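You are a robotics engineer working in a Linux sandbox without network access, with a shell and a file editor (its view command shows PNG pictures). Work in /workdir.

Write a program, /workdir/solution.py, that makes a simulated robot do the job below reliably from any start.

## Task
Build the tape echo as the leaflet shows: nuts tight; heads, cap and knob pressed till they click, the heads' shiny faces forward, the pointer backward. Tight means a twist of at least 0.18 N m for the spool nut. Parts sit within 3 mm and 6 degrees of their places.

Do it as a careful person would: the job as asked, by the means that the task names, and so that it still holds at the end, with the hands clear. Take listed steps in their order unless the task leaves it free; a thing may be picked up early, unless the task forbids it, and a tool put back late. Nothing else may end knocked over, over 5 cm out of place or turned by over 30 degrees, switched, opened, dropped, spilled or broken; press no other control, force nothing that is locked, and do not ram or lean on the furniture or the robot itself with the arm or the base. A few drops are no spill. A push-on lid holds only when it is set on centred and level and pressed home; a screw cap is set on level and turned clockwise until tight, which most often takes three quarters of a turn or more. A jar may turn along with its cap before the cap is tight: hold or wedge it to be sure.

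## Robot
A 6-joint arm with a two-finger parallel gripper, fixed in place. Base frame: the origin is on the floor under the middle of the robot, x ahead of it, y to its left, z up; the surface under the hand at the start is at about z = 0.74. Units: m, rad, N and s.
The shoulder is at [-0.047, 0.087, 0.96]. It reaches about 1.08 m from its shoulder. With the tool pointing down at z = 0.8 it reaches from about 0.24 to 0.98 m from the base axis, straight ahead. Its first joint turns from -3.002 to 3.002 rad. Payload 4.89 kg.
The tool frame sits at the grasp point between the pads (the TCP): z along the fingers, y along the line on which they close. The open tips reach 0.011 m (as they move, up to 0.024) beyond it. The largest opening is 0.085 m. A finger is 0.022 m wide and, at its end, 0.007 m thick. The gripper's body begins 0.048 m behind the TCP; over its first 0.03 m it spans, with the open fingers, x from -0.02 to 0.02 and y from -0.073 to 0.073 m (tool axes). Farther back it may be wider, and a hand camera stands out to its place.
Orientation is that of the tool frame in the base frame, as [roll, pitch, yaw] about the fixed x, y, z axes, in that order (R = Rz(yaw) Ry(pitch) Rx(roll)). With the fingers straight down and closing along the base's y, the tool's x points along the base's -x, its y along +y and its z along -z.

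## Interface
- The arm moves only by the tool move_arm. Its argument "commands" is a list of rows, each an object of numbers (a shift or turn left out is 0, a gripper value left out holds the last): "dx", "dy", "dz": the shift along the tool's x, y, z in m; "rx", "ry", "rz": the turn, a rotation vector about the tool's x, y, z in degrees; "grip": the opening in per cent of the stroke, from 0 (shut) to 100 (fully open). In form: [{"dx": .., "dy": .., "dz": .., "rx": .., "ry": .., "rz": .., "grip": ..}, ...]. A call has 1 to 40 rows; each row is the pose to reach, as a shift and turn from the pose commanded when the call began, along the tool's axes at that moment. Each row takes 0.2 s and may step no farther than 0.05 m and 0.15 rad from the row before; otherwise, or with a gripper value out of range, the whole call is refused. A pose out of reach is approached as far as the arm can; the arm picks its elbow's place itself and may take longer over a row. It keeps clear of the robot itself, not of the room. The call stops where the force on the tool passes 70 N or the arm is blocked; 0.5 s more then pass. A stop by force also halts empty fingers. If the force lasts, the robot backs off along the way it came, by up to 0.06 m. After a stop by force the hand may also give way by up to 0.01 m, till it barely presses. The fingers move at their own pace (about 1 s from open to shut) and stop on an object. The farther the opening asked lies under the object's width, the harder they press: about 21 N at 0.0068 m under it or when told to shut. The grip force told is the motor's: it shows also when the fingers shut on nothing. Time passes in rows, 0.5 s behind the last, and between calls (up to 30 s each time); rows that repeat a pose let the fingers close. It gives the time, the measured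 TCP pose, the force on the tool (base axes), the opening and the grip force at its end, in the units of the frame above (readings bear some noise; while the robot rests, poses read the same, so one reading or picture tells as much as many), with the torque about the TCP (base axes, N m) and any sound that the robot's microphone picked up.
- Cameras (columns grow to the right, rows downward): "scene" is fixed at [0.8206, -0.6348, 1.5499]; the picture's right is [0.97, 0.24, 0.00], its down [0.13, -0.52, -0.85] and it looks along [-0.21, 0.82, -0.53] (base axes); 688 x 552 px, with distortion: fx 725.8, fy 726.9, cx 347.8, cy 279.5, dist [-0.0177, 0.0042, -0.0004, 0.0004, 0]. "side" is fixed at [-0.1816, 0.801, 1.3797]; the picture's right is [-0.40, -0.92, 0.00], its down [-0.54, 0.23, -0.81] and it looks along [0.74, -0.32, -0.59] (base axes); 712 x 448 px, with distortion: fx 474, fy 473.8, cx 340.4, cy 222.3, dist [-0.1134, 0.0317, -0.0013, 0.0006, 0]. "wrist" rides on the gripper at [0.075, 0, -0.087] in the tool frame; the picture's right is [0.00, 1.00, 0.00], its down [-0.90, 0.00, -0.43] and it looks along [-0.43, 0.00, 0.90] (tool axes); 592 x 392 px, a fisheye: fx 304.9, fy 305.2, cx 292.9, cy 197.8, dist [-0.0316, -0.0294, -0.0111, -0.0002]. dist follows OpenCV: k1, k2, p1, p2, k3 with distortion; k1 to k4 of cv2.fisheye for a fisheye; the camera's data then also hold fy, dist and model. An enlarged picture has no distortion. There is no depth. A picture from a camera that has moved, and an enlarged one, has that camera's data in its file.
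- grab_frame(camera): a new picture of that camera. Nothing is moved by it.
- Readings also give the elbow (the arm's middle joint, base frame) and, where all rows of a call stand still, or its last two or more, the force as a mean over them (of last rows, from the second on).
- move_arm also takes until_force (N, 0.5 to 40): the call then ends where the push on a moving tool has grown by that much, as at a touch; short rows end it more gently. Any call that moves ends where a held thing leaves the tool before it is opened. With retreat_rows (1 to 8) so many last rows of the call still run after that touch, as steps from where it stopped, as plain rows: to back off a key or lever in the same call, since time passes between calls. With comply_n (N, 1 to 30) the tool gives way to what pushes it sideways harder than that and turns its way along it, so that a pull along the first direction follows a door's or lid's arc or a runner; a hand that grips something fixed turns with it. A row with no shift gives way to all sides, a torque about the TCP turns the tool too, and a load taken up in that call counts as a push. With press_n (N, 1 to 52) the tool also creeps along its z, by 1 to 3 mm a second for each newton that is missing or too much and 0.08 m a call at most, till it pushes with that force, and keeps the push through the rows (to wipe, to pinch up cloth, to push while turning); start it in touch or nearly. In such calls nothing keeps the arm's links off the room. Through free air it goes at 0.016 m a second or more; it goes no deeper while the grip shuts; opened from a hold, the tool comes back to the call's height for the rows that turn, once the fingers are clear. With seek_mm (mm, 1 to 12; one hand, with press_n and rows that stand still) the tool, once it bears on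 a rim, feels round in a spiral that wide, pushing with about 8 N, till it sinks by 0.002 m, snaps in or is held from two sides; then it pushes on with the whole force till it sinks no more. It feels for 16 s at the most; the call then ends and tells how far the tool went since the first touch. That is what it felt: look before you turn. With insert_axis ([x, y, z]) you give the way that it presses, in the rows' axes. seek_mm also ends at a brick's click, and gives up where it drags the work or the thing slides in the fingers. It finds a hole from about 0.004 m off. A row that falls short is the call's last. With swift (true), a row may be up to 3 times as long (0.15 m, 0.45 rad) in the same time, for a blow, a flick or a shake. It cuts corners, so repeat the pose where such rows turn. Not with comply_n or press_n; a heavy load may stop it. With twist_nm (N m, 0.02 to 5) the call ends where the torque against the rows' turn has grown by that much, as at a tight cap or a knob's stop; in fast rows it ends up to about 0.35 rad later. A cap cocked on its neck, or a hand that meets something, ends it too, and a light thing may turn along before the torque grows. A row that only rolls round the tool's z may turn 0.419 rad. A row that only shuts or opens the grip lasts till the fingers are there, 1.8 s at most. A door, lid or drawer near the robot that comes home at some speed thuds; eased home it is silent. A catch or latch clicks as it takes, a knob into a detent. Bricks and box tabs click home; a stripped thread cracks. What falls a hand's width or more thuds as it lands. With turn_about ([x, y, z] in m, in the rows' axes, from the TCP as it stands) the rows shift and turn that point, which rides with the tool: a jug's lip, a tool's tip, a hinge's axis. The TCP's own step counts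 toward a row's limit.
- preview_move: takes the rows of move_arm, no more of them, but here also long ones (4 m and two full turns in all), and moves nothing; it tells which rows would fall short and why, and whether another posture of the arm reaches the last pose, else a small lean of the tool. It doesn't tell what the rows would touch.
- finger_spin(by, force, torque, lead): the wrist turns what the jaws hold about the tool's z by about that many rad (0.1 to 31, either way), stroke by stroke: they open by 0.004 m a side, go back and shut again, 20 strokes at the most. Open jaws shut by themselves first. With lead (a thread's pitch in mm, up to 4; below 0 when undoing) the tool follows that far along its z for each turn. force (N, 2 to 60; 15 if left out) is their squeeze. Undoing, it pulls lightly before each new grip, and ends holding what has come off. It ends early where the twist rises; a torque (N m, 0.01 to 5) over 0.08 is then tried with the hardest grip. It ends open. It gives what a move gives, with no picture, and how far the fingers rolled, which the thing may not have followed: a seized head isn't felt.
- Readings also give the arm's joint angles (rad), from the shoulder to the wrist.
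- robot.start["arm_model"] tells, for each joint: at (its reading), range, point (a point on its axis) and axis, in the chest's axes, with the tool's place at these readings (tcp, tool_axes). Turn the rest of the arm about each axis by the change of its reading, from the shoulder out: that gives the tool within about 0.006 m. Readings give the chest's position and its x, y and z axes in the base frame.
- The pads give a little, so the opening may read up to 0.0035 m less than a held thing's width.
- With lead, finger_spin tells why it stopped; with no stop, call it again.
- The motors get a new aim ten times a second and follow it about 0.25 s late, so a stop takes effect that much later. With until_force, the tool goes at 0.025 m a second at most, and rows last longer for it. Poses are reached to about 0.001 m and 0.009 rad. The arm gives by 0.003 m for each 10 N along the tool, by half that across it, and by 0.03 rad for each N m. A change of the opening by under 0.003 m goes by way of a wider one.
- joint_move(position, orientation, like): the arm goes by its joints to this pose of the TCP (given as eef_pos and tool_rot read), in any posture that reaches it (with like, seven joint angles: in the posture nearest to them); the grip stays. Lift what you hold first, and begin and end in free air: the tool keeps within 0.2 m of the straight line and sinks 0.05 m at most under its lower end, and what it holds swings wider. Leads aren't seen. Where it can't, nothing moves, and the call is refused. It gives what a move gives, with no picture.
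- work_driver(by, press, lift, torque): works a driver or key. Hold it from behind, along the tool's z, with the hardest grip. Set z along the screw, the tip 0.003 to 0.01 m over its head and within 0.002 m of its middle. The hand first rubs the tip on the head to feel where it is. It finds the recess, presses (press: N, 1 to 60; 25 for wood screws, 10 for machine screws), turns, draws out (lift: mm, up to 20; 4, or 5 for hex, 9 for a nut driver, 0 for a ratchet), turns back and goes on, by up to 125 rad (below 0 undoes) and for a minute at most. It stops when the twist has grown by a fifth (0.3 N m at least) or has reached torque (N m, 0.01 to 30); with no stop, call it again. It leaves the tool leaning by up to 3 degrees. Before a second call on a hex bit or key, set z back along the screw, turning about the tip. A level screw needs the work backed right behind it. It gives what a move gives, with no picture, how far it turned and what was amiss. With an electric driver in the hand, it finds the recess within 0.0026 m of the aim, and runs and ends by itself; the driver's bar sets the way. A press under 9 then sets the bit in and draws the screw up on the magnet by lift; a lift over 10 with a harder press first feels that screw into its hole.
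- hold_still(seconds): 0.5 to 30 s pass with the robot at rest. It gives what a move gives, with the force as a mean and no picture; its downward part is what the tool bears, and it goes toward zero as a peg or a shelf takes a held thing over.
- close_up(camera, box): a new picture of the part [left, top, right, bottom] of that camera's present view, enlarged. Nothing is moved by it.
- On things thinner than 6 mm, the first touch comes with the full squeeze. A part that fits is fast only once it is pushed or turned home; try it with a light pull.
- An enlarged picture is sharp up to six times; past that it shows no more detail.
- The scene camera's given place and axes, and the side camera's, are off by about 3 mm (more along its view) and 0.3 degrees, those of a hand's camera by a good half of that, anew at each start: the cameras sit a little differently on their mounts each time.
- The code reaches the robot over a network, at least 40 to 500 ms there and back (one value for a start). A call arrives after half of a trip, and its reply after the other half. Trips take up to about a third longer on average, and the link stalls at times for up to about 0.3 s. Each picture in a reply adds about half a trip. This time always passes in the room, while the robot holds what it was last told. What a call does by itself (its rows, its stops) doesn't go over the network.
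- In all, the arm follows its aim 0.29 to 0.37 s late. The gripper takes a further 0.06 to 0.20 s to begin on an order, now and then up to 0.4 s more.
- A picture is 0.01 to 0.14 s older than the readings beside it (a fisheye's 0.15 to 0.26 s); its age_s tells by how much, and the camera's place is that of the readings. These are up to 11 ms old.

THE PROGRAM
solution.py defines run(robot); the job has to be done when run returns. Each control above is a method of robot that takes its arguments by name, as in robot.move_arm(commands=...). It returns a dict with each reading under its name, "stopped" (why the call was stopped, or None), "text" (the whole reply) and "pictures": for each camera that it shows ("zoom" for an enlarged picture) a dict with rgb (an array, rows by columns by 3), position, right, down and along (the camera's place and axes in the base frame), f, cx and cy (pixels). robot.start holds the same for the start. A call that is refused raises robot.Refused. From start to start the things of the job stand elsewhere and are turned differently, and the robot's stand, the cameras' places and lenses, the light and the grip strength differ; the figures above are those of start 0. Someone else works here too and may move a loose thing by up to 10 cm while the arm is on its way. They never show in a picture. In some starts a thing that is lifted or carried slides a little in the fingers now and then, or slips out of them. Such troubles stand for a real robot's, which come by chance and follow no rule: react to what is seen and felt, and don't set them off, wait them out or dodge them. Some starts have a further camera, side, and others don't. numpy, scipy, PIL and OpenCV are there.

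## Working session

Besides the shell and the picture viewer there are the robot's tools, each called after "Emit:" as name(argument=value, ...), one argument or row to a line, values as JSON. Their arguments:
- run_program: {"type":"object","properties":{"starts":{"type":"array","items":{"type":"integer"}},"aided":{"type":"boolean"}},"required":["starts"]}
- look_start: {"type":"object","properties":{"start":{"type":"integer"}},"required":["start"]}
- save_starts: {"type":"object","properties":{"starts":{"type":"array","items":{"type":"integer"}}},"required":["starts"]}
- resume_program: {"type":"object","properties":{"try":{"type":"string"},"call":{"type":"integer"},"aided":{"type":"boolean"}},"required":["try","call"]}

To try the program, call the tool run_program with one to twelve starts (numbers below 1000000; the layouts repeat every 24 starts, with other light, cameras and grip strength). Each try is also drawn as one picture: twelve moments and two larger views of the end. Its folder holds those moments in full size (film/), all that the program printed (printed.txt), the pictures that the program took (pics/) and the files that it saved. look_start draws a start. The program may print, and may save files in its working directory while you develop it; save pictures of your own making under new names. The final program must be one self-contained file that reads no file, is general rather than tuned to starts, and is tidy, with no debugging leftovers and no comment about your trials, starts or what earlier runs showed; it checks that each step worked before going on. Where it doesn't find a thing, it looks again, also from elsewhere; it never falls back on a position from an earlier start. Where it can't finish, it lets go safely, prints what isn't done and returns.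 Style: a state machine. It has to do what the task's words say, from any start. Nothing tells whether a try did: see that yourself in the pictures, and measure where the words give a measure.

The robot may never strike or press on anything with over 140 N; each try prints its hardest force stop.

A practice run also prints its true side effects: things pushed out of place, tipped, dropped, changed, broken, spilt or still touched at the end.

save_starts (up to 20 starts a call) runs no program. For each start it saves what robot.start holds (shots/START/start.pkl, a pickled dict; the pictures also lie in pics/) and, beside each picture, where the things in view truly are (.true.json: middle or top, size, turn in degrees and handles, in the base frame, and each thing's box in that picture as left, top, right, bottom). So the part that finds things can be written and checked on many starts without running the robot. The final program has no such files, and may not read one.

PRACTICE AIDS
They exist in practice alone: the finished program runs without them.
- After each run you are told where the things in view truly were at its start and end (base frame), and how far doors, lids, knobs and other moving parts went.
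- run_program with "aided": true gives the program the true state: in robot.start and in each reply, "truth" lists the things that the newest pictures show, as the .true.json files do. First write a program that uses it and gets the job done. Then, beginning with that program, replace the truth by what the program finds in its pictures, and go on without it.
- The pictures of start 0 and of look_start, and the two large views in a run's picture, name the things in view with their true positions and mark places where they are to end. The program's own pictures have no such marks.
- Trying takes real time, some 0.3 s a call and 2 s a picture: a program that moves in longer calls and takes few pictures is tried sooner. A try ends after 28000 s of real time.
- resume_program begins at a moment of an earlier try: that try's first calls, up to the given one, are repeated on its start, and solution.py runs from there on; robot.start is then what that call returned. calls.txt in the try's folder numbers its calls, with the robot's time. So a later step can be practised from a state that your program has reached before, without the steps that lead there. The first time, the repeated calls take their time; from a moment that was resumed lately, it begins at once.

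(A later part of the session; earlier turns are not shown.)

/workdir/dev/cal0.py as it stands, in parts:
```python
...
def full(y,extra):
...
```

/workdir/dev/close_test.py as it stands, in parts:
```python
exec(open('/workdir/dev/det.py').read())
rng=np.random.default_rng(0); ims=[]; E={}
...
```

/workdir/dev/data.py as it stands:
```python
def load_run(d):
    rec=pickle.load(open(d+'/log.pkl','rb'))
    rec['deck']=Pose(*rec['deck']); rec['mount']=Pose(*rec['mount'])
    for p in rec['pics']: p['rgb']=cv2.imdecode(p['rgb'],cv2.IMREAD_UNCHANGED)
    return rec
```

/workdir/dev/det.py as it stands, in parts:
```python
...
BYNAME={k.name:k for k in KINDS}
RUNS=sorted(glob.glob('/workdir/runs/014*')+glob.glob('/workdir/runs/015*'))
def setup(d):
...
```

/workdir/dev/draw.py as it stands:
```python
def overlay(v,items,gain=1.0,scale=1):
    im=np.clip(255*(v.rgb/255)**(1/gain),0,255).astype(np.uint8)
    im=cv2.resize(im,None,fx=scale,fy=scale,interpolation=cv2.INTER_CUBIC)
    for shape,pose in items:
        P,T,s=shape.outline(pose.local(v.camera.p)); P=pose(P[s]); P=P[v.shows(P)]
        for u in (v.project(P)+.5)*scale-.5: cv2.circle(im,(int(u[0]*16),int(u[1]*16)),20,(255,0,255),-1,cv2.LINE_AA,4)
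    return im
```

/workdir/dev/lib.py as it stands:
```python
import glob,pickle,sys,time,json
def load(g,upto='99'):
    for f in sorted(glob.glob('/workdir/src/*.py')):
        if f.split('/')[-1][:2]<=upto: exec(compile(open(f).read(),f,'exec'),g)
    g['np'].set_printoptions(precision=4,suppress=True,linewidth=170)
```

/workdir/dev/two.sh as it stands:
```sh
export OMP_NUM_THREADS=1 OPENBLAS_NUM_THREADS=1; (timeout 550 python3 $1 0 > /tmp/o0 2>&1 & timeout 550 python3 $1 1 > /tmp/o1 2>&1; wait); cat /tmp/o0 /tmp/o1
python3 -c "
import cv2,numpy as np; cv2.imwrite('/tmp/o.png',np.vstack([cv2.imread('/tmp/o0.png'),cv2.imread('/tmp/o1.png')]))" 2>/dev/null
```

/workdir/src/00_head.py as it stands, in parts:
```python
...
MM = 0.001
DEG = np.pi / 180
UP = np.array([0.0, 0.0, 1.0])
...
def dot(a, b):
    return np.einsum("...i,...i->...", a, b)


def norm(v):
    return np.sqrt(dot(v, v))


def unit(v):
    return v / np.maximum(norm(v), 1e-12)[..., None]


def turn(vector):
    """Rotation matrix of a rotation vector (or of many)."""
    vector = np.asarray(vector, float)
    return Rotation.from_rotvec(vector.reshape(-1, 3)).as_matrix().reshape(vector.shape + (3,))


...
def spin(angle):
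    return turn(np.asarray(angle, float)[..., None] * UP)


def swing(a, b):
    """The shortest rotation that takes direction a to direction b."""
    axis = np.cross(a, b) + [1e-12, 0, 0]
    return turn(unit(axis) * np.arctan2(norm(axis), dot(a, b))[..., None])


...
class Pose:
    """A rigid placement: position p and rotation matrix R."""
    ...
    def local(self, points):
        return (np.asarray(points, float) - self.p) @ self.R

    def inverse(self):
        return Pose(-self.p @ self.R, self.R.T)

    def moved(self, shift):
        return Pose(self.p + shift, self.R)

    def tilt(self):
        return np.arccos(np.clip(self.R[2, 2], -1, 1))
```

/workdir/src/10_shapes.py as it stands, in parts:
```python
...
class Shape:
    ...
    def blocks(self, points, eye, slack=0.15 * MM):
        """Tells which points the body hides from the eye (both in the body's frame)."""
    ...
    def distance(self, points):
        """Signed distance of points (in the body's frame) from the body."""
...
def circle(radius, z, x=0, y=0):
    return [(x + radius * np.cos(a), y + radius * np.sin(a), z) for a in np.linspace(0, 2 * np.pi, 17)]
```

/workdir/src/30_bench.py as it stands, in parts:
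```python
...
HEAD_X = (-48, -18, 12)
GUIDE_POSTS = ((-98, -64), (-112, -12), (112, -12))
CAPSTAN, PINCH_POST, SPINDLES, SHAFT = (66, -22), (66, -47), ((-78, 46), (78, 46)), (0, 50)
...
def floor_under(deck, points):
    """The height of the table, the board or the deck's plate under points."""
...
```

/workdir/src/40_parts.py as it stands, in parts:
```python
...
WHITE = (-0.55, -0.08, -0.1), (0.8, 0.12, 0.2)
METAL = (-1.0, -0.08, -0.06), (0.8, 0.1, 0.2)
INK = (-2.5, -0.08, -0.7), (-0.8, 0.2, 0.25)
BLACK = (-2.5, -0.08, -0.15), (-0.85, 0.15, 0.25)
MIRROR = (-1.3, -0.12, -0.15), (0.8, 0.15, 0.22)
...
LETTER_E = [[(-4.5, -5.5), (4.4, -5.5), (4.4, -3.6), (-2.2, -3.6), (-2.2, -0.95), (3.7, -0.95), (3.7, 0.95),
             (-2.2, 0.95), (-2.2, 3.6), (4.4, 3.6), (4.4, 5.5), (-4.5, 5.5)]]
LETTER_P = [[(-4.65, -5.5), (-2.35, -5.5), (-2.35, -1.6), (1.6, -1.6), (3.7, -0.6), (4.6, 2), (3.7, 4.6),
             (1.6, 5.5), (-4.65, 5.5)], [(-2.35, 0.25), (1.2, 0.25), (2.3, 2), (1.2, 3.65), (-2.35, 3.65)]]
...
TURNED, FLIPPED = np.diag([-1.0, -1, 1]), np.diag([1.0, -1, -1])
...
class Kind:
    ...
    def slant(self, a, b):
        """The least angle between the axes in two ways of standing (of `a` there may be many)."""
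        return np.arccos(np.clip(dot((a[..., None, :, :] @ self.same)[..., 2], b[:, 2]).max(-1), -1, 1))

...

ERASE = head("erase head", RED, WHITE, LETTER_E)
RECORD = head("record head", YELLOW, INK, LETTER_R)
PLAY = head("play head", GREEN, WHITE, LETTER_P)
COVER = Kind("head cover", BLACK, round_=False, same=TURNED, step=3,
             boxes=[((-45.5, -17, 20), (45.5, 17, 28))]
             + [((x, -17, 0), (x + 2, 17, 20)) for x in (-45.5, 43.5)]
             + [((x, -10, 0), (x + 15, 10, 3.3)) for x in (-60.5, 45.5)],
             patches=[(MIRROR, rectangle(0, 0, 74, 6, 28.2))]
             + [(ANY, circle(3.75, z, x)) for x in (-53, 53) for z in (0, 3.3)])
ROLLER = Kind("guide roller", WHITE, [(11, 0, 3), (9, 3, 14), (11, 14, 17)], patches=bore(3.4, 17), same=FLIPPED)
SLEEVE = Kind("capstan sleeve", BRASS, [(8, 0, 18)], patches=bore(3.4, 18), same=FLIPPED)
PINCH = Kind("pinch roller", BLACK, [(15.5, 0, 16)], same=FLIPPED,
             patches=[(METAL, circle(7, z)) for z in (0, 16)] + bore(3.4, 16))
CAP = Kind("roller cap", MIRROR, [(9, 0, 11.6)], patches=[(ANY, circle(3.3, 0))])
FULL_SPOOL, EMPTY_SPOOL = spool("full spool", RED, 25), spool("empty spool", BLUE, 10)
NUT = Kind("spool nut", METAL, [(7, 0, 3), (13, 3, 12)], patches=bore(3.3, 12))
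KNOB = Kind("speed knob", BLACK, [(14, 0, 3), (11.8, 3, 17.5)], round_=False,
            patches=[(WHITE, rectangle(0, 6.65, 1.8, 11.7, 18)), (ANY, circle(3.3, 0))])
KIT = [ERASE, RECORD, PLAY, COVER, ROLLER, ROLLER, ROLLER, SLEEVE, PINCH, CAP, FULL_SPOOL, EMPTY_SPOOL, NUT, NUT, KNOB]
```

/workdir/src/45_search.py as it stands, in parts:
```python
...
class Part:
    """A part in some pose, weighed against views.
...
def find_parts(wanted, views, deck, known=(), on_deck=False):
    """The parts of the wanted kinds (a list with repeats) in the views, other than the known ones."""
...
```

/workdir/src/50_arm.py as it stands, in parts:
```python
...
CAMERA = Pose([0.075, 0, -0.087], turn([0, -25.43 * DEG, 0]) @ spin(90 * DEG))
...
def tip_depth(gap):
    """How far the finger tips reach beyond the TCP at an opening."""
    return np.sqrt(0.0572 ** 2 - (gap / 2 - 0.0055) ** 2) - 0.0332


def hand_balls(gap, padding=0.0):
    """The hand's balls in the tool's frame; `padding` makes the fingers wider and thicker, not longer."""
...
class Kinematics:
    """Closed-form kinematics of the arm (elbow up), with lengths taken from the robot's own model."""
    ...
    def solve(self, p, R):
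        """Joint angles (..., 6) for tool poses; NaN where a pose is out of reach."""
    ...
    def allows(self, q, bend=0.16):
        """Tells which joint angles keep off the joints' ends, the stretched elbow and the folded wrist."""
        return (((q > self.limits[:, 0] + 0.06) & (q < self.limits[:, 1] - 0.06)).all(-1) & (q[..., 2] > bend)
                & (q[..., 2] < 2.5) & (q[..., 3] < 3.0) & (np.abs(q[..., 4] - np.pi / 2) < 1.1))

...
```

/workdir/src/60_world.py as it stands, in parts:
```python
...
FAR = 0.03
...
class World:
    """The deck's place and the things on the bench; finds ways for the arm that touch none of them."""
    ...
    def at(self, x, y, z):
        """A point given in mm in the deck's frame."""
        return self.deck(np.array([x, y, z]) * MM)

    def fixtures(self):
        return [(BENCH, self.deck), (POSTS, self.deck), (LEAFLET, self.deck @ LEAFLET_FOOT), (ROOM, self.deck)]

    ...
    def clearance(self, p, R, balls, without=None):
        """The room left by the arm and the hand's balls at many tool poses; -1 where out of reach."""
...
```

```bash
cd /workdir && python3 - <<'EOF'
s=open('src/40_parts.py').read()
s=s.replace("INK = (-2.5, -0.08, -0.7), (-0.8, 0.2, 0.25)\n","DARK_INK = (-2.5, -0.08, -0.7), (-0.8, 0.2, 0.25)\nPALE_INK = (-1.0, -0.12, -0.15), (0.8, 0.2, 0.2)\n")
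s=s.replace("YELLOW, INK,","YELLOW, DARK_INK,").replace("RED, WHITE, LETTER_E","RED, PALE_INK, LETTER_E").replace("GREEN, WHITE, LETTER_P","GREEN, PALE_INK, LETTER_P")
a=s.index("KIT = [")
s=s[:a]+'''

class Seat:
    """Where a part belongs, in mm in the deck's frame; at the height `entry` it meets the top of its post."""

    def __init__(self, kind, place, height, entry, clicks=False, screws=False):
        self.kind, self.clicks, self.screws = kind, clicks, screws
        self.place, self.entry = Pose(np.array([*place, height]) * MM), (entry - height) * MM
        self.name = f"{kind.name} at {place[0]}, {place[1]} mm on the deck"
        self.turns = (spin(np.arange(0, 360 if kind.round else 1, 10) * DEG)[:, None] @ kind.same).reshape(-1, 3, 3)


# The leaflet's steps, in their order.
SEATS = [*(Seat(kind, (x, -50), 0, 8.3, clicks=True) for kind, x in zip((ERASE, RECORD, PLAY), HEAD_X)),
         Seat(COVER, (-18, -50), 0, 13.5),
         *(Seat(ROLLER, place, 3.7, 26) for place in GUIDE_POSTS),
         Seat(SLEEVE, CAPSTAN, 3.7, 26),
         Seat(PINCH, PINCH_POST, 3.7, 31),
         Seat(CAP, PINCH_POST, 22.5, 31, clicks=True),
         *(Seat(kind, place, 5, 32) for kind, place in zip((FULL_SPOOL, EMPTY_SPOOL), SPINDLES)),
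         *(Seat(NUT, place, 18.5, 32, screws=True) for place in SPINDLES),
         Seat(KNOB, SHAFT, 3.7, 12, clicks=True)]
'''
open('src/40_parts.py','w').write(s)
s=open('dev/det.py').read()
s=s.replace("BYNAME=","KIT=[s.kind for s in SEATS]\nBYNAME=")
open('dev/det.py','w').write(s)
EOF
cat > src/65_grasps.py <<'EOF'


# ---------------------------------------------------------------- choosing grasps

STANDOFF = 0.05
PAD = 11 * MM
FLOPS = np.arange(0, 41, 5) * DEG

# Ways of fitting the hand in, the roomiest first: (gap at each finger, padding, least room), in mm.
ROOMY, SNUG, TIGHT = np.array([(6, 3, 3), (4, 1, 2.5), (2.5, 0, 1.5)]) * MM


class Grasp:
    """A tool pose on a part. A `direct` grasp takes it to its seat, any other to a place for a new grasp."""

    def __init__(self, tool, part, width, opening, direct):
        self.tool, self.width, self.opening, self.direct = tool, width, opening, direct
        self.hold = tool.inverse() @ part.pose


def backed(pose, distance=STANDOFF):
    return pose.moved(-distance * pose.R[:, 2])


def pinches(kind):
    """Yields the ways of closing on a kind: tool axes, middle and (x, half width, z) of the points of touch."""
    shape = kind.shape
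    if len(shape.cylinders):
        touch = np.array([(0, r, shape.middle[2] - z) for r, low, high, _, _ in shape.cylinders
                          for z in np.linspace(low, high, int((high - low) / MM) + 1)])
        for angle in np.arange(0, 360, 10) * DEG:
            yield spin(angle) @ FLIPPED, shape.middle, touch
    else:
        low, high = shape.boxes[0]
        for axes in [*spin(np.arange(4) * 90 * DEG) @ FLIPPED, turn([90 * DEG, 0, 0]), turn([-90 * DEG, 0, 0])]:
            x, y, z = np.abs((high - low) / 2 @ axes)
            if y < 0.035:
                touch = itertools.product(np.arange(MM - x, x, 2 * MM), [y], np.arange(MM - z, z, 2 * MM))
                yield axes, (low + high) / 2, np.array(list(touch))


def candidates(part):
    """All grasps from above that take a part well: tool places, tool axes, widths, widest widths and costs."""
    pitches = turn(np.arange(0, 360, 5)[:, None] * DEG * [0, 1, 0])
    across = part.kind.shape.radius * np.array([0, 0.2, -0.2, 0.45, -0.45])
    offsets = np.array(list(itertools.product(across, [0], -np.arange(0, 16, 1.0) * MM)))
    found = []
    for axes, middle, touch in pinches(part.kind):
        R = part.pose.R @ axes @ pitches
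        for i in np.flatnonzero((R[:, 2, 2] < -0.5) & (np.abs(R[:, 2, 1]) < 0.6)):
            x, half, z = np.moveaxis(touch @ pitches[i] + offsets[:, None], -1, 0)
            inside = np.minimum(PAD - np.abs(x), -z)
            width = 2 * np.where(inside > -1.2 * MM, half, 0).max(1)
            held = (np.clip(inside / (6 * MM), 0, 1) * (2 * half > width[:, None] - 1e-4)).sum(1)
            good = (held > 0) & ((inside > 2 * MM) & (2 * half > width[:, None] - 1e-4)).any(1)
            place = offsets[good] + tip_depth(width[good])[:, None] * UP
            found.append((part.pose(middle) - place @ R[i].T, np.tile(R[i], (good.sum(), 1, 1)), width[good],
                          np.full(good.sum(), 2 * half.max()), held[good], offsets[good]))
    p, R, width, widest, held, offsets = map(np.concatenate, zip(*found))
    cost = 1.5 * (1 - held / held.max()) + 40 * np.abs(offsets[:, 0]) - 5 * offsets[:, 2] + np.arccos(-R[:, 2, 2]) / 2
    return p, R, width, widest, cost


def set_down_ways(part, p, R, width):
    """For grasps (p, R): the direction in the tool's frame to turn upward for setting the part down, and the
    angle through which it then still has to tip by itself (infinite where the hand would meet the table).

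    A part that is upside down is first laid on its side.
    """
    axis = part.pose.R[:, 2] @ R
    size = np.ptp(part.kind.shape.bounds, axis=0)
    if part.kind.slant(part.pose.R, np.eye(3)) > 125 * DEG:
        side = unit(np.cross(axis, [0, 1, 0]))
        aims, most = [side, -side], 16 * DEG
    else:
        aims, most = [axis * same[2, 2] for same in part.kind.same], 0.75 * np.arctan2(size[:2].min(), size[2])
    balls = hand_balls(np.median(width), 2 * MM)
    hull = (part.pose(part.kind.shape.points[::3]) - p[:, None]) @ R
    ups, flops = np.zeros_like(p), np.full(len(p), np.inf)
    for flop, aim in itertools.product(FLOPS[FLOPS < most][::-1], aims):
        up = np.cos(flop) * aim + np.sin(flop) * unit(aim * aim[:, 2:] - UP)
        room = (up @ balls[:, :3].T - balls[:, 3]).min(1) - dot(hull, up[:, None]).min(1)
        good = (room > 2.5 * MM) & (up[:, 2] < -0.5)
        ups[good], flops[good] = up[good], flop
    return ups, flops


def hand_room(world, p, R, width, opening, padding, without):
    """The least room for the hand at tool poses: shut, open, and on its way there along the fingers."""
    room = np.full(len(p), FAR)
    for gap, back in ((width, 0), (opening, 0), (opening, 0.3 * STANDOFF), (opening, STANDOFF)):
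        rest = np.flatnonzero(room > 0)
        room[rest] = np.minimum(room[rest], world.clearance(p[rest] - back * R[rest, :, 2], R[rest],
                                                            hand_balls(gap, padding), without))
    return room


def seatings(world, seat, part, hold, width, q):
    """Poses of a held part in its seat that leave room for the hand, the best first."""
    seated = world.deck @ seat.place
    poses = [Pose(seated(part.kind.shape.middle - R @ part.kind.shape.middle), seated.R @ R) for R in seat.turns]
    tools = [pose @ hold.inverse() for pose in poses]
    p, R = np.array([tool.p for tool in tools]), np.array([tool.R for tool in tools])
    shut = hand_room(world, p, R, width, width + 8 * MM, 0, part)
    room = hand_room(world, p, R, width, width + 8 * MM, 4 * MM, part) + shut
    joints = world.kinematics.solve(p, R)
    cost = 0.1 * np.abs(joints - q).max(-1) - 150 * np.minimum(room, 8 * MM) + np.maximum(np.abs(joints[:, 5]) - 2.7, 0)
    return [poses[i] for i in np.argsort(cost) if shut[i] > MM]


def resting_places(world, part, hold, width, q):
    """Tool poses that set a held part down on a free spot within easy reach, the best first."""
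    tool = part.pose @ hold.inverse()
    (up,), (flop,) = set_down_ways(part, tool.p[None], tool.R[None], np.array([width]))
    up = up if np.isfinite(flop) else -UP
    spots = np.array([world.at(x, y, 0) for x in range(-420, 421, 30) for y in range(-260, 61, 20)])
    spots[:, 2] = floor_under(world.deck, spots)
    rings = spots[:, None] + np.array(circle(part.kind.shape.radius / MM + 30, 0)) * MM
    flat = (floor_under(world.deck, rings) == spots[:, 2:]).all(1) & (spots[:, 2] < world.deck.p[2])
    free = np.full(len(spots), 0.2)
    for other in world.loose:
        if other is not part:
            free = np.minimum(free, other.kind.shape.distance(other.pose.local(spots)) - part.kind.shape.radius)
    reach = norm((spots - world.kinematics.base)[:, :2])
    cost = norm(spots - part.pose.p) + 0.5 * norm(spots - world.deck.p) - 4 * np.minimum(free, 0.06)
    spots = spots[[i for i in np.argsort(cost) if flat[i] and free[i] > 0.025 and 0.36 < reach[i] < 0.85][:25]]
    R = spin(np.arange(0, 360, 20) * DEG) @ swing(up, UP)
    lowest = (hold(part.kind.hull) @ up).min()
    p = spots[:, None] - R @ (hold(part.kind.shape.middle) + (lowest - hold(part.kind.shape.middle) @ up) * up)
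    rank = np.repeat(np.arange(len(spots)), len(R))
    p, R = p.reshape(-1, 3), np.tile(R, (len(spots), 1, 1))
    room = hand_room(world, p + 4 * MM * UP, R, width, width + 12 * MM, 2 * MM, part)
    cost = 0.03 * rank + 0.2 * np.abs(world.kinematics.solve(p, R) - q).max(-1) - 100 * np.minimum(room, 6 * MM)
    return [Pose(p[i], R[i]) for i in np.argsort(cost) if room[i] > 0]


def grasps(world, part, seat, q):
    """Yields grasps for a part, the best first; with no seat, only those that set it down elsewhere."""
    p, R, width, widest, cost = candidates(part)
    joints = world.kinematics.solve(p, R)
    cost += 0.08 * np.abs(joints - q).max(-1) + np.maximum(np.abs(joints[:, 5]) - 2.7, 0)
    eyes = p + R @ (CAMERA.p - STANDOFF * UP)
    for shape, pose in world.fixtures()[::2]:
        cost += 2 * shape.blocks(pose.local(part.middle() + 0 * eyes), pose.local(eyes))
    cost[~world.kinematics.allows(joints)] = np.inf
    axes = part.pose.R.T @ R
    skew = np.arccos(np.clip((-axes[:, 2, 2, None] * part.kind.same[:, 2, 2]).max(1), -1, 1))
    upright = part.kind.slant(part.pose.R, np.eye(3)) < 3 * DEG
    costs = {True: np.full(len(p), np.inf)}
    if seat and (upright or not (seat.clicks or seat.screws)):
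        square = (np.abs(axes[:, 1, 1]) > 0.99) | bool(len(part.kind.shape.cylinders))
        costs[True] = np.where(square & (skew < (1 if seat.screws else 11) * DEG), cost + 6 * skew, np.inf)
    for direct, (gap, padding, least) in ((True, ROOMY), (True, SNUG), (False, ROOMY), (False, SNUG),
                                          (True, TIGHT), (False, TIGHT)):
        if direct not in costs:
            costs[direct] = cost + 4 * set_down_ways(part, p, R, width)[1]
        order = np.argsort(costs[direct])[:np.isfinite(costs[direct]).sum()]
        failures = 0
        for chunk in np.array_split(order, len(order) // 400 + 1):
            room = np.zeros(len(p))
            for shut, wide in set(zip(width[chunk], widest[chunk])):
                some = chunk[(width[chunk] == shut) & (widest[chunk] == wide)]
                room[some] = hand_room(world, p[some], R[some], shut, wide + 2 * gap, padding, part)
            for i in chunk[room[chunk] > least - 1e-5]:
                grasp = Grasp(Pose(p[i], R[i]), part, width[i], widest[i] + 2 * gap, direct)
                if (seatings(world, seat, part, grasp.hold, width[i], q) if direct else
                        resting_places(world, part, grasp.hold, width[i], q)):
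                    yield grasp
                failures += 1
                if failures > 60:
                    break
            if failures > 60:
                break
EOF
cat > dev/plan_test.py <<'EOF'
exec(open('/workdir/dev/det.py').read())
import os
for d in RUNS[int(sys.argv[1])::2]:
    rec=setup(d); deck=rec['deck']; n=int(d.split('start')[1])
    start=pickle.load(open(f'/workdir/shots/{n}/start.pkl','rb'))
    cache=f'/tmp/found{n}.pkl'
    if not os.path.exists(cache):
        F=find_parts(KIT,[p['view'] for p in rec['pics'] if p['tag']=='survey'],deck); pickle.dump([(f.kind.name,f.pose.p,f.pose.R) for f in F],open(cache,'wb'))
    kin=Kinematics(start); world=World(kin,deck); world.loose=[Part(BYNAME[k],Pose(p,R)) for k,p,R in pickle.load(open(cache,'rb'))]
    q=kin.solve(np.array(start['eef_pos']),Rotation.from_euler('xyz',start['tool_rot']).as_matrix()); out=[]; T=0
    for seat in SEATS:
        part=[p for p in world.loose if p.kind is seat.kind][0]
        for _ in range(4):
            t0=time.time(); g=next(grasps(world,part,seat,q),None); T=max(T,time.time()-t0)
            if g is None: out.append(f'NO GRASP {part.kind.name}'); break
            tip=(g.hold.inverse()(UP*tip_depth(g.width)))/MM; gap=(g.opening-g.width)/2/MM
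            if not g.direct or gap<5.9 or abs(g.hold.R[2,2])<.999 or norm(tip[:2])>.1:
                out.append(f'{part.kind.name} tilt {part.pose.tilt()/DEG:.0f}: direct {g.direct} tool tilt {np.arccos(-g.tool.R[2,2])/DEG:.0f} camup {g.tool.R[2,0]:.2f} skew {np.arccos(abs(g.hold.R[2,2]))/DEG:.0f} tip {tip.round(1)} gap {gap:.1f}')
            elif n==9: out.append(f'{part.kind.name} tip {tip[2]:.1f}')
            if g.direct: break
            tool=resting_places(world,part,g.hold,g.width,q)[0]; pose=tool@g.hold
            out[-1]+=f' -> {(deck.local(pose.p)/MM).round()} slant {part.kind.slant(pose.R,np.eye(3))/DEG:.0f} camup {tool.R[2,0]:.2f}'
            mid=pose(part.kind.shape.middle); up=pose.R[:,2]*np.sign(pose.R[2,2]); R=swing(up,UP)@pose.R; pose=Pose(mid-R@part.kind.shape.middle,R)
            part.pose=pose.moved(UP*(floor_under(deck,mid[None])[0]-pose(part.kind.hull)[:,2].min()))
        world.loose.remove(part); part.pose=deck@seat.place; world.fitted.append(part)
    print(n,'max plan time %.1f'%T); [print('    ',o) for o in out]
EOF
sh dev/two.sh dev/plan_test.py
```

```text
/workdir/src/65_grasps.py:60: RuntimeWarning: invalid value encountered in arccos
  cost = 1.5 * (1 - held / held.max()) + 40 * np.abs(offsets[:, 0]) - 5 * offsets[:, 2] + np.arccos(-R[:, 2, 2]) / 2
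/workdir/dev/plan_test.py:18: RuntimeWarning: invalid value encountered in arccos
  out.append(f'{part.kind.name} tilt {part.pose.tilt()/DEG:.0f}: direct {g.direct} tool tilt {np.arccos(-g.tool.R[2,2])/DEG:.0f} camup {g.tool.R[2,0]:.2f} skew {np.arccos(abs(g.hold.R[2,2]))/DEG:.0f} tip {tip.round(1)} gap {gap:.1f}')
0 max plan time 16.4
     erase head tilt 27: direct False tool tilt 18 camup -0.11 skew 15 tip [-0.   1.   6.4] gap 6.0 -> [  30. -160.  -62.] slant 0 camup 0.26
     erase head tilt 0: direct True tool tilt 5 camup 0.09 skew 5 tip [-0.5 -0.   4.3] gap 6.0
     record head tilt 0: direct True tool tilt 5 camup -0.09 skew 5 tip [7.5 0.  6.6] gap 6.0
     play head tilt 0: direct True tool tilt 5 camup -0.09 skew 5 tip [-0.5 -0.   4.3] gap 6.0
     capstan sleeve tilt 0: direct False tool tilt 40 camup 0.64 skew 40 tip [-2.4  4.2 11.7] gap 6.0 -> [420. -80. -62.] slant 0 camup 0.64
     spool nut tilt 0: direct False tool tilt 25 camup -0.42 skew 25 tip [ 5.8 -1.   8.7] gap 6.0 -> [-210.   60.  -50.] slant 0 camup -0.42
2 max plan time 3.0
     record head tilt 0: direct True tool tilt 10 camup 0.17 skew 10 tip [-7.7 -0.   8.9] gap 6.0
     play head tilt 0: direct True tool tilt 5 camup -0.09 skew 5 tip [7.5 0.  6.6] gap 6.0
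     head cover tilt 7: direct True tool tilt 2 camup 0.03 skew 5 tip [ 0.8 -0.  15. ] gap 6.0
     guide roller tilt 0: direct True tool tilt 0 camup 0.00 skew 0 tip [ 2.1 -1.8  7.5] gap 6.0
     guide roller tilt 0: direct True tool tilt 10 camup 0.17 skew 10 tip [4.1 4.9 8.6] gap 4.0
     capstan sleeve tilt 90: direct False tool tilt 10 camup -0.17 skew 80 tip [-1.9  0.  14.2] gap 6.0 -> [183. -60. -47.] slant 20 camup 0.87
     roller cap tilt 0: direct True tool tilt 0 camup 0.00 skew 0 tip [-3.7 -3.1  3.8] gap 6.0
     speed knob tilt 90: direct False tool tilt 10 camup 0.00 skew 90 tip [ 1.  -5.9 16.5] gap 8.2 -> [274.  17. -43.] slant 30 camup 0.87
1 max plan time 3.8
     guide roller tilt 0: direct True tool tilt 0 camup 0.00 skew nan tip [-2.1 -1.8  7.5] gap 6.0
     guide roller tilt 0: direct True tool tilt 5 camup -0.09 skew 5 tip [0.1 0.  7.5] gap 6.0
     guide roller tilt 0: direct True tool tilt 10 camup -0.17 skew 10 tip [1.9 2.2 8. ] gap 6.0
     roller cap tilt 90: direct False tool tilt 15 camup -0.26 skew 75 tip [-2.2 -0.  10.2] gap 6.0 -> [422.  -1. -58.] slant 25 camup 0.77
     full spool tilt 19: direct False tool tilt 6 camup -0.04 skew 20 tip [5.1 3.  7.6] gap 6.0 -> [-210.   40.  -50.] slant 0 camup -0.34
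15 max plan time 1.9
     play head tilt 90: direct False tool tilt 25 camup -0.42 skew 65 tip [ 0.  -2.4 13. ] gap 6.0 -> [-418.    0.  -60.] slant 10 camup 0.82
     pinch roller tilt 0: direct True tool tilt 10 camup -0.17 skew 10 tip [3.  2.5 5.7] gap 6.0
     roller cap tilt 0: direct True tool tilt 0 camup 0.00 skew nan tip [-4.5 -1.6  3.8] gap 6.0
     spool nut tilt 0: direct True tool tilt 0 camup -0.00 skew 0 tip [-1.4 -2.5  3. ] gap 6.0
23 max plan time 4.6
     erase head tilt 0: direct False tool tilt 0 camup 0.00 skew 0 tip [-0.   0.   3.2] gap 6.0 -> [  60. -160.  -62.] slant 0 camup 0.00
     play head tilt 0: direct True tool tilt 10 camup -0.17 skew 10 tip [7.2 0.  5.9] gap 6.0
     guide roller tilt 0: direct True tool tilt 0 camup -0.00 skew nan tip [-4.8 -4.   8.5] gap 6.0
     capstan sleeve tilt 0: direct False tool tilt 20 camup -0.34 skew 20 tip [-0.   0.3  8.1] gap 6.0 -> [180. -40. -50.] slant 0 camup -0.34
     pinch roller tilt 0: direct False tool tilt 20 camup -0.34 skew 20 tip [0. 0. 8.] gap 6.0 -> [210. -40. -50.] slant 0 camup -0.34
     pinch roller tilt 0: direct True tool tilt 5 camup -0.09 skew 5 tip [0.2 0.1 5. ] gap 6.0
     spool nut tilt 29: direct False tool tilt 40 camup -0.60 skew 65 tip [ 3.4 -1.2 11.4] gap 2.5 -> [211. -42. -48.] slant 20 camup -0.71
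     spool nut tilt 0: direct False tool tilt 5 camup -0.09 skew 5 tip [ 1.5 -2.6  4.3] gap 6.0 -> [210. -40. -50.] slant 0 camup -0.09
     spool nut tilt 0: direct False tool tilt 5 camup -0.09 skew 5 tip [ 1.5 -2.6  4.3] gap 6.0 -> [210. -40. -50.] slant 0 camup -0.09
     spool nut tilt 0: direct False tool tilt 5 camup -0.09 skew 5 tip [ 1.5 -2.6  4.3] gap 6.0 -> [210. -40. -50.] slant 0 camup -0.09
     speed knob tilt 0: direct True tool tilt 5 camup -0.09 skew 5 tip [-0.3  0.2  5. ] gap 8.2
6 max plan time 5.2
     play head tilt 0: direct True tool tilt 0 camup -0.00 skew 0 tip [7.8 0.  3.3] gap 6.0
     head cover tilt 7: direct False tool tilt 20 camup 0.33 skew 25 tip [ 4.6 -0.  14. ] gap 6.0 -> [-210. -200.  -62.] slant 0 camup 0.42
     head cover tilt 0: direct True tool tilt 5 camup 0.09 skew 5 tip [ 0.8 -0.  15. ] gap 6.0
     guide roller tilt 0: direct False tool tilt 20 camup 0.34 skew 20 tip [4.8 4.  9.7] gap 4.0 -> [210.   0. -50.] slant 0 camup 0.34
     guide roller tilt 90: direct False tool tilt 25 camup -0.42 skew 65 tip [-2.1 -0.   6.4] gap 6.0 -> [208. -59. -31.] slant 15 camup 0.77
     roller cap tilt 0: direct True tool tilt 0 camup -0.00 skew 0 tip [-3.7 -3.1  3.8] gap 6.0
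     empty spool tilt 0: direct True tool tilt 5 camup -0.09 skew 5 tip [ 0.2 -0.1  4.5] gap 6.0
/workdir/src/65_grasps.py:60: RuntimeWarning: invalid value encountered in arccos
  cost = 1.5 * (1 - held / held.max()) + 40 * np.abs(offsets[:, 0]) - 5 * offsets[:, 2] + np.arccos(-R[:, 2, 2]) / 2
/workdir/dev/plan_test.py:18: RuntimeWarning: invalid value encountered in arccos
  out.append(f'{part.kind.name} tilt {part.pose.tilt()/DEG:.0f}: direct {g.direct} tool tilt {np.arccos(-g.tool.R[2,2])/DEG:.0f} camup {g.tool.R[2,0]:.2f} skew {np.arccos(abs(g.hold.R[2,2]))/DEG:.0f} tip {tip.round(1)} gap {gap:.1f}')
14 max plan time 4.0
     erase head tilt 0: direct False tool tilt 5 camup -0.09 skew 5 tip [0.  0.5 4.3] gap 6.0 -> [-180. -160.  -62.] slant 0 camup -0.09
     guide roller tilt 0: direct False tool tilt 15 camup -0.26 skew 15 tip [ 2.1 -1.7  9.2] gap 6.0 -> [ 330. -160.  -62.] slant 0 camup -0.26
     guide roller tilt 0: direct True tool tilt 0 camup 0.00 skew 0 tip [-4.8 -4.   8.5] gap 6.0
     NO GRASP capstan sleeve
     speed knob tilt 32: direct False tool tilt 23 camup -0.37 skew 10 tip [-0.6  0.3  5.1] gap 8.2 -> [210. -40. -50.] slant 0 camup 0.17
20 max plan time 3.2
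     erase head tilt 0: direct True tool tilt 5 camup -0.09 skew 5 tip [ 7.4 -0.   4.6] gap 6.0
     record head tilt 90: direct False tool tilt 20 camup -0.34 skew 70 tip [ 0.  -0.  10.3] gap 6.0 -> [ -94. -179.  -58.] slant 20 camup 0.77
     guide roller tilt 90: direct False tool tilt 20 camup -0.34 skew 70 tip [-3.1 -0.  14. ] gap 6.0 -> [181.  59. -48.] slant 10 camup 0.87
     pinch roller tilt 0: direct True tool tilt 0 camup 0.00 skew nan tip [-1.2  3.3  4. ] gap 6.0
     full spool tilt 0: direct True tool tilt 5 camup -0.09 skew 5 tip [-5.1  3.   6. ] gap 6.0
12 max plan time 28.3
     record head tilt 90: direct False tool tilt 10 camup -0.17 skew 80 tip [-1.4 -0.  17.9] gap 6.0 -> [-416.    0.  -59.] slant 20 camup 0.87
     guide roller tilt 0: direct False tool tilt 20 camup -0.34 skew 20 tip [0.1 0.3 7.6] gap 2.5 -> [210. -20. -50.] slant 0 camup -0.34
     guide roller tilt 90: direct False tool tilt 14 camup -0.17 skew 80 tip [-2.  -0.4 14.5] gap 6.0 -> [302.  -2. -46.] slant 20 camup 0.87
17 max plan time 3.1
     record head tilt 90: direct False tool tilt 15 camup -0.26 skew 75 tip [ 3.  -0.  17.5] gap 4.0 -> [-387. -159.  -59.] slant 20 camup 0.82
     guide roller tilt 0: direct True tool tilt 10 camup -0.17 skew 10 tip [ 0.2 -0.   7.5] gap 6.0
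     pinch roller tilt 0: direct False tool tilt 15 camup -0.26 skew 15 tip [0.3 0.  7. ] gap 6.0 -> [210.  20. -50.] slant 0 camup -0.26
     spool nut tilt 0: direct True tool tilt 0 camup -0.00 skew 0 tip [ 4.9 -4.1  3. ] gap 6.0
5 max plan time 6.2
     NO GRASP record head
     pinch roller tilt 39: direct False tool tilt 9 camup -0.11 skew 45 tip [ 5.9  4.9 11.4] gap 6.0 -> [300.  40. -50.] slant 0 camup -0.71
     full spool tilt 17: direct False tool tilt 6 camup 0.02 skew 15 tip [-0.  -0.   6.5] gap 6.0 -> [-300.   40.  -50.] slant 0 camup -0.26
9 max plan time 4.4
     erase head tip 3.3
     record head tip 3.3
     play head tilt 0: direct True tool tilt 0 camup -0.00 skew nan tip [7.8 0.  3.3] gap 4.0
     head cover tip 15.0
     guide roller tilt 0: direct False tool tilt 20 camup -0.34 skew 20 tip [0.  0.3 7.6] gap 6.0 -> [  60. -160.  -62.] slant 0 camup -0.34
     guide roller tip 7.5
     guide roller tip 7.5
     guide roller tilt 90: direct False tool tilt 20 camup -0.34 skew 70 tip [-1.  -0.  11.1] gap 6.0 -> [ 152. -161.  -59.] slant 15 camup 0.82
     guide roller tip 7.5
     capstan sleeve tilt 0: direct True tool tilt 5 camup -0.09 skew 5 tip [0.3 0.1 5. ] gap 6.0
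     pinch roller tip 4.0
     roller cap tip 3.8
     full spool tip 4.5
     empty spool tip 4.5
     spool nut tip 4.0
     spool nut tip 4.0
     speed knob tip 5.0
```

```bash
cd /workdir && ls -la . src dev runs | head -120 && wc -l src/*.py
```

```text
.:
total 76
drwxr-xr-x  9 agent agent  4096 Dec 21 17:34 .
drwxr-xr-x 22 root  root   4096 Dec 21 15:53 ..
drwx------  3 agent agent  4096 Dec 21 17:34 .config
drwxr-xr-x  2 agent agent  4096 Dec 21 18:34 dev
drwxr-xr-x  2 agent agent  4096 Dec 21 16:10 pics
drwxr-xr-x 37 agent agent  4096 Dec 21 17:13 runs
drwxr-xr-x 26 agent agent  4096 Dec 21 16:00 shots
-rw-r--r--  1 agent agent 34264 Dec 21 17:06 solution.py
drwxr-xr-x  2 agent agent  4096 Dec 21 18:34 src
drwxr-xr-x  3 agent agent  4096 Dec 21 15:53 start0
-rw-r--r--  1 agent agent   665 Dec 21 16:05 tools_truth.py

dev:
total 14164
drwxr-xr-x 2 agent agent     4096 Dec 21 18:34 .
drwxr-xr-x 9 agent agent     4096 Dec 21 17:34 ..
-rw-r--r-- 1 agent agent     2936 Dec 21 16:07 base.py
-rw-r--r-- 1 agent agent      240 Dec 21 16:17 cal0.npy
-rw-r--r-- 1 agent agent     2990 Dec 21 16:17 cal0.py
-rw-r--r-- 1 agent agent     1050 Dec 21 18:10 close_test.py
-rw-r--r-- 1 agent agent      225 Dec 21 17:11 data.py
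-rw-r--r-- 1 agent agent     1730 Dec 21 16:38 decks.pkl
-rw-r--r-- 1 agent agent     2571 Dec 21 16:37 decks.py
-rw-r--r-- 1 agent agent     1340 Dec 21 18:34 det.py
-rw-r--r-- 1 agent agent      425 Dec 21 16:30 draw.py
-rw-r--r-- 1 agent agent      113 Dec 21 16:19 hdr.py
-rw-r--r-- 1 agent agent     3002 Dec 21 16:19 kin.py
-rw-r--r-- 1 agent agent 14400314 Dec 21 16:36 letters.pkl
-rw-r--r-- 1 agent agent      259 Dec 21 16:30 lib.py
-rw-r--r-- 1 agent agent     2862 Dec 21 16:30 meas.py
-rw-r--r-- 1 agent agent     2241 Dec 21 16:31 meas2.py
-rw-r--r-- 1 agent agent     2452 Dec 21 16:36 meas3.py
-rw-r--r-- 1 agent agent      521 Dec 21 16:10 mont.py
-rw-r--r-- 1 agent agent     2910 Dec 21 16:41 phys.py
-rw-r--r-- 1 agent agent     2123 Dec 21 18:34 plan_test.py
-rw-r--r-- 1 agent agent      280 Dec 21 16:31 play.pkl
-rw-r--r-- 1 agent agent      280 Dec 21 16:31 reco.pkl
-rw-r--r-- 1 agent agent      754 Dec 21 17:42 survey_test.py
-rw-r--r-- 1 agent agent      301 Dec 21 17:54 two.sh
-rw-r--r-- 1 agent agent     1421 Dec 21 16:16 vis0.py

runs:
total 148
drwxr-xr-x 37 agent agent 4096 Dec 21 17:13 .
drwxr-xr-x  9 agent agent 4096 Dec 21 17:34 ..
drwxr-xr-x  4 agent agent 4096 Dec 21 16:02 003_start0
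drwxr-xr-x  4 agent agent 4096 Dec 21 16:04 004_start0
drwxr-xr-x  4 agent agent 4096 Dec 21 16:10 005_start0
drwxr-xr-x  4 agent agent 4096 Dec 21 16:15 006_start0
drwxr-xr-x  4 agent agent 4096 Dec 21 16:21 007_start0
drwxr-xr-x  4 agent agent 4096 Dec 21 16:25 008_start0
drwxr-xr-x  4 agent agent 4096 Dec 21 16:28 009_start0
drwxr-xr-x  4 agent agent 4096 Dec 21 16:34 010_start1
drwxr-xr-x  4 agent agent 4096 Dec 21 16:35 010_start15
drwxr-xr-x  4 agent agent 4096 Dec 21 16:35 010_start17
drwxr-xr-x  4 agent agent 4096 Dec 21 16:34 010_start2
drwxr-xr-x  4 agent agent 4096 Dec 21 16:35 010_start9
drwxr-xr-x  4 agent agent 4096 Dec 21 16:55 011_start0
drwxr-xr-x  4 agent agent 4096 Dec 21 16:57 012_start0
drwxr-xr-x  4 agent agent 4096 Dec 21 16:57 012_start1
drwxr-xr-x  4 agent agent 4096 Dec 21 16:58 012_start2
drwxr-xr-x  4 agent agent 4096 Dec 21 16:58 012_start3
drwxr-xr-x  4 agent agent 4096 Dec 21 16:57 012_start4
drwxr-xr-x  4 agent agent 4096 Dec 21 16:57 012_start5
drwxr-xr-x  4 agent agent 4096 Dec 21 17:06 013_start0
drwxr-xr-x  4 agent agent 4096 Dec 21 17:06 013_start14
drwxr-xr-x  4 agent agent 4096 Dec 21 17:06 013_start2
drwxr-xr-x  4 agent agent 4096 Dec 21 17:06 013_start20
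drwxr-xr-x  4 agent agent 4096 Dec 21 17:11 014_start0
drwxr-xr-x  4 agent agent 4096 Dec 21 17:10 014_start14
drwxr-xr-x  4 agent agent 4096 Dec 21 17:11 014_start2
drwxr-xr-x  4 agent agent 4096 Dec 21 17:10 014_start20
drwxr-xr-x  4 agent agent 4096 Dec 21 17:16 015_start1
drwxr-xr-x  4 agent agent 4096 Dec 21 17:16 015_start12
drwxr-xr-x  4 agent agent 4096 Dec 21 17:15 015_start15
drwxr-xr-x  4 agent agent 4096 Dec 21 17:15 015_start17
drwxr-xr-x  4 agent agent 4096 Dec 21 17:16 015_start23
drwxr-xr-x  4 agent agent 4096 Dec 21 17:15 015_start5
drwxr-xr-x  4 agent agent 4096 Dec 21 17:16 015_start6
drwxr-xr-x  4 agent agent 4096 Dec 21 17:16 015_start9

src:
total 88
drwxr-xr-x 2 agent agent  4096 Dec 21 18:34 .
drwxr-xr-x 9 agent agent  4096 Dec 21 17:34 ..
-rw-r--r-- 1 agent agent  2307 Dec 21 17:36 00_head.py
-rw-r--r-- 1 agent agent  5668 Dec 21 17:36 10_shapes.py
-rw-r--r-- 1 agent agent  8139 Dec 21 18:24 20_vision.py
-rw-r--r-- 1 agent agent  3349 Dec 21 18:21 30_bench.py
-rw-r--r-- 1 agent agent  8570 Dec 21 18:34 40_parts.py
-rw-r--r-- 1 agent agent 11484 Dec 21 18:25 45_search.py
-rw-r--r-- 1 agent agent 10085 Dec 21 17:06 50_arm.py
-rw-r--r-- 1 agent agent  4493 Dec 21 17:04 60_world.py
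-rw-r--r-- 1 agent agent  9667 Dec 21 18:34 65_grasps.py
   86 src/00_head.py
  107 src/10_shapes.py
  153 src/20_vision.py
   61 src/30_bench.py
  151 src/40_parts.py
  215 src/45_search.py
  189 src/50_arm.py
   87 src/60_world.py
  173 src/65_grasps.py
 1222 total
```

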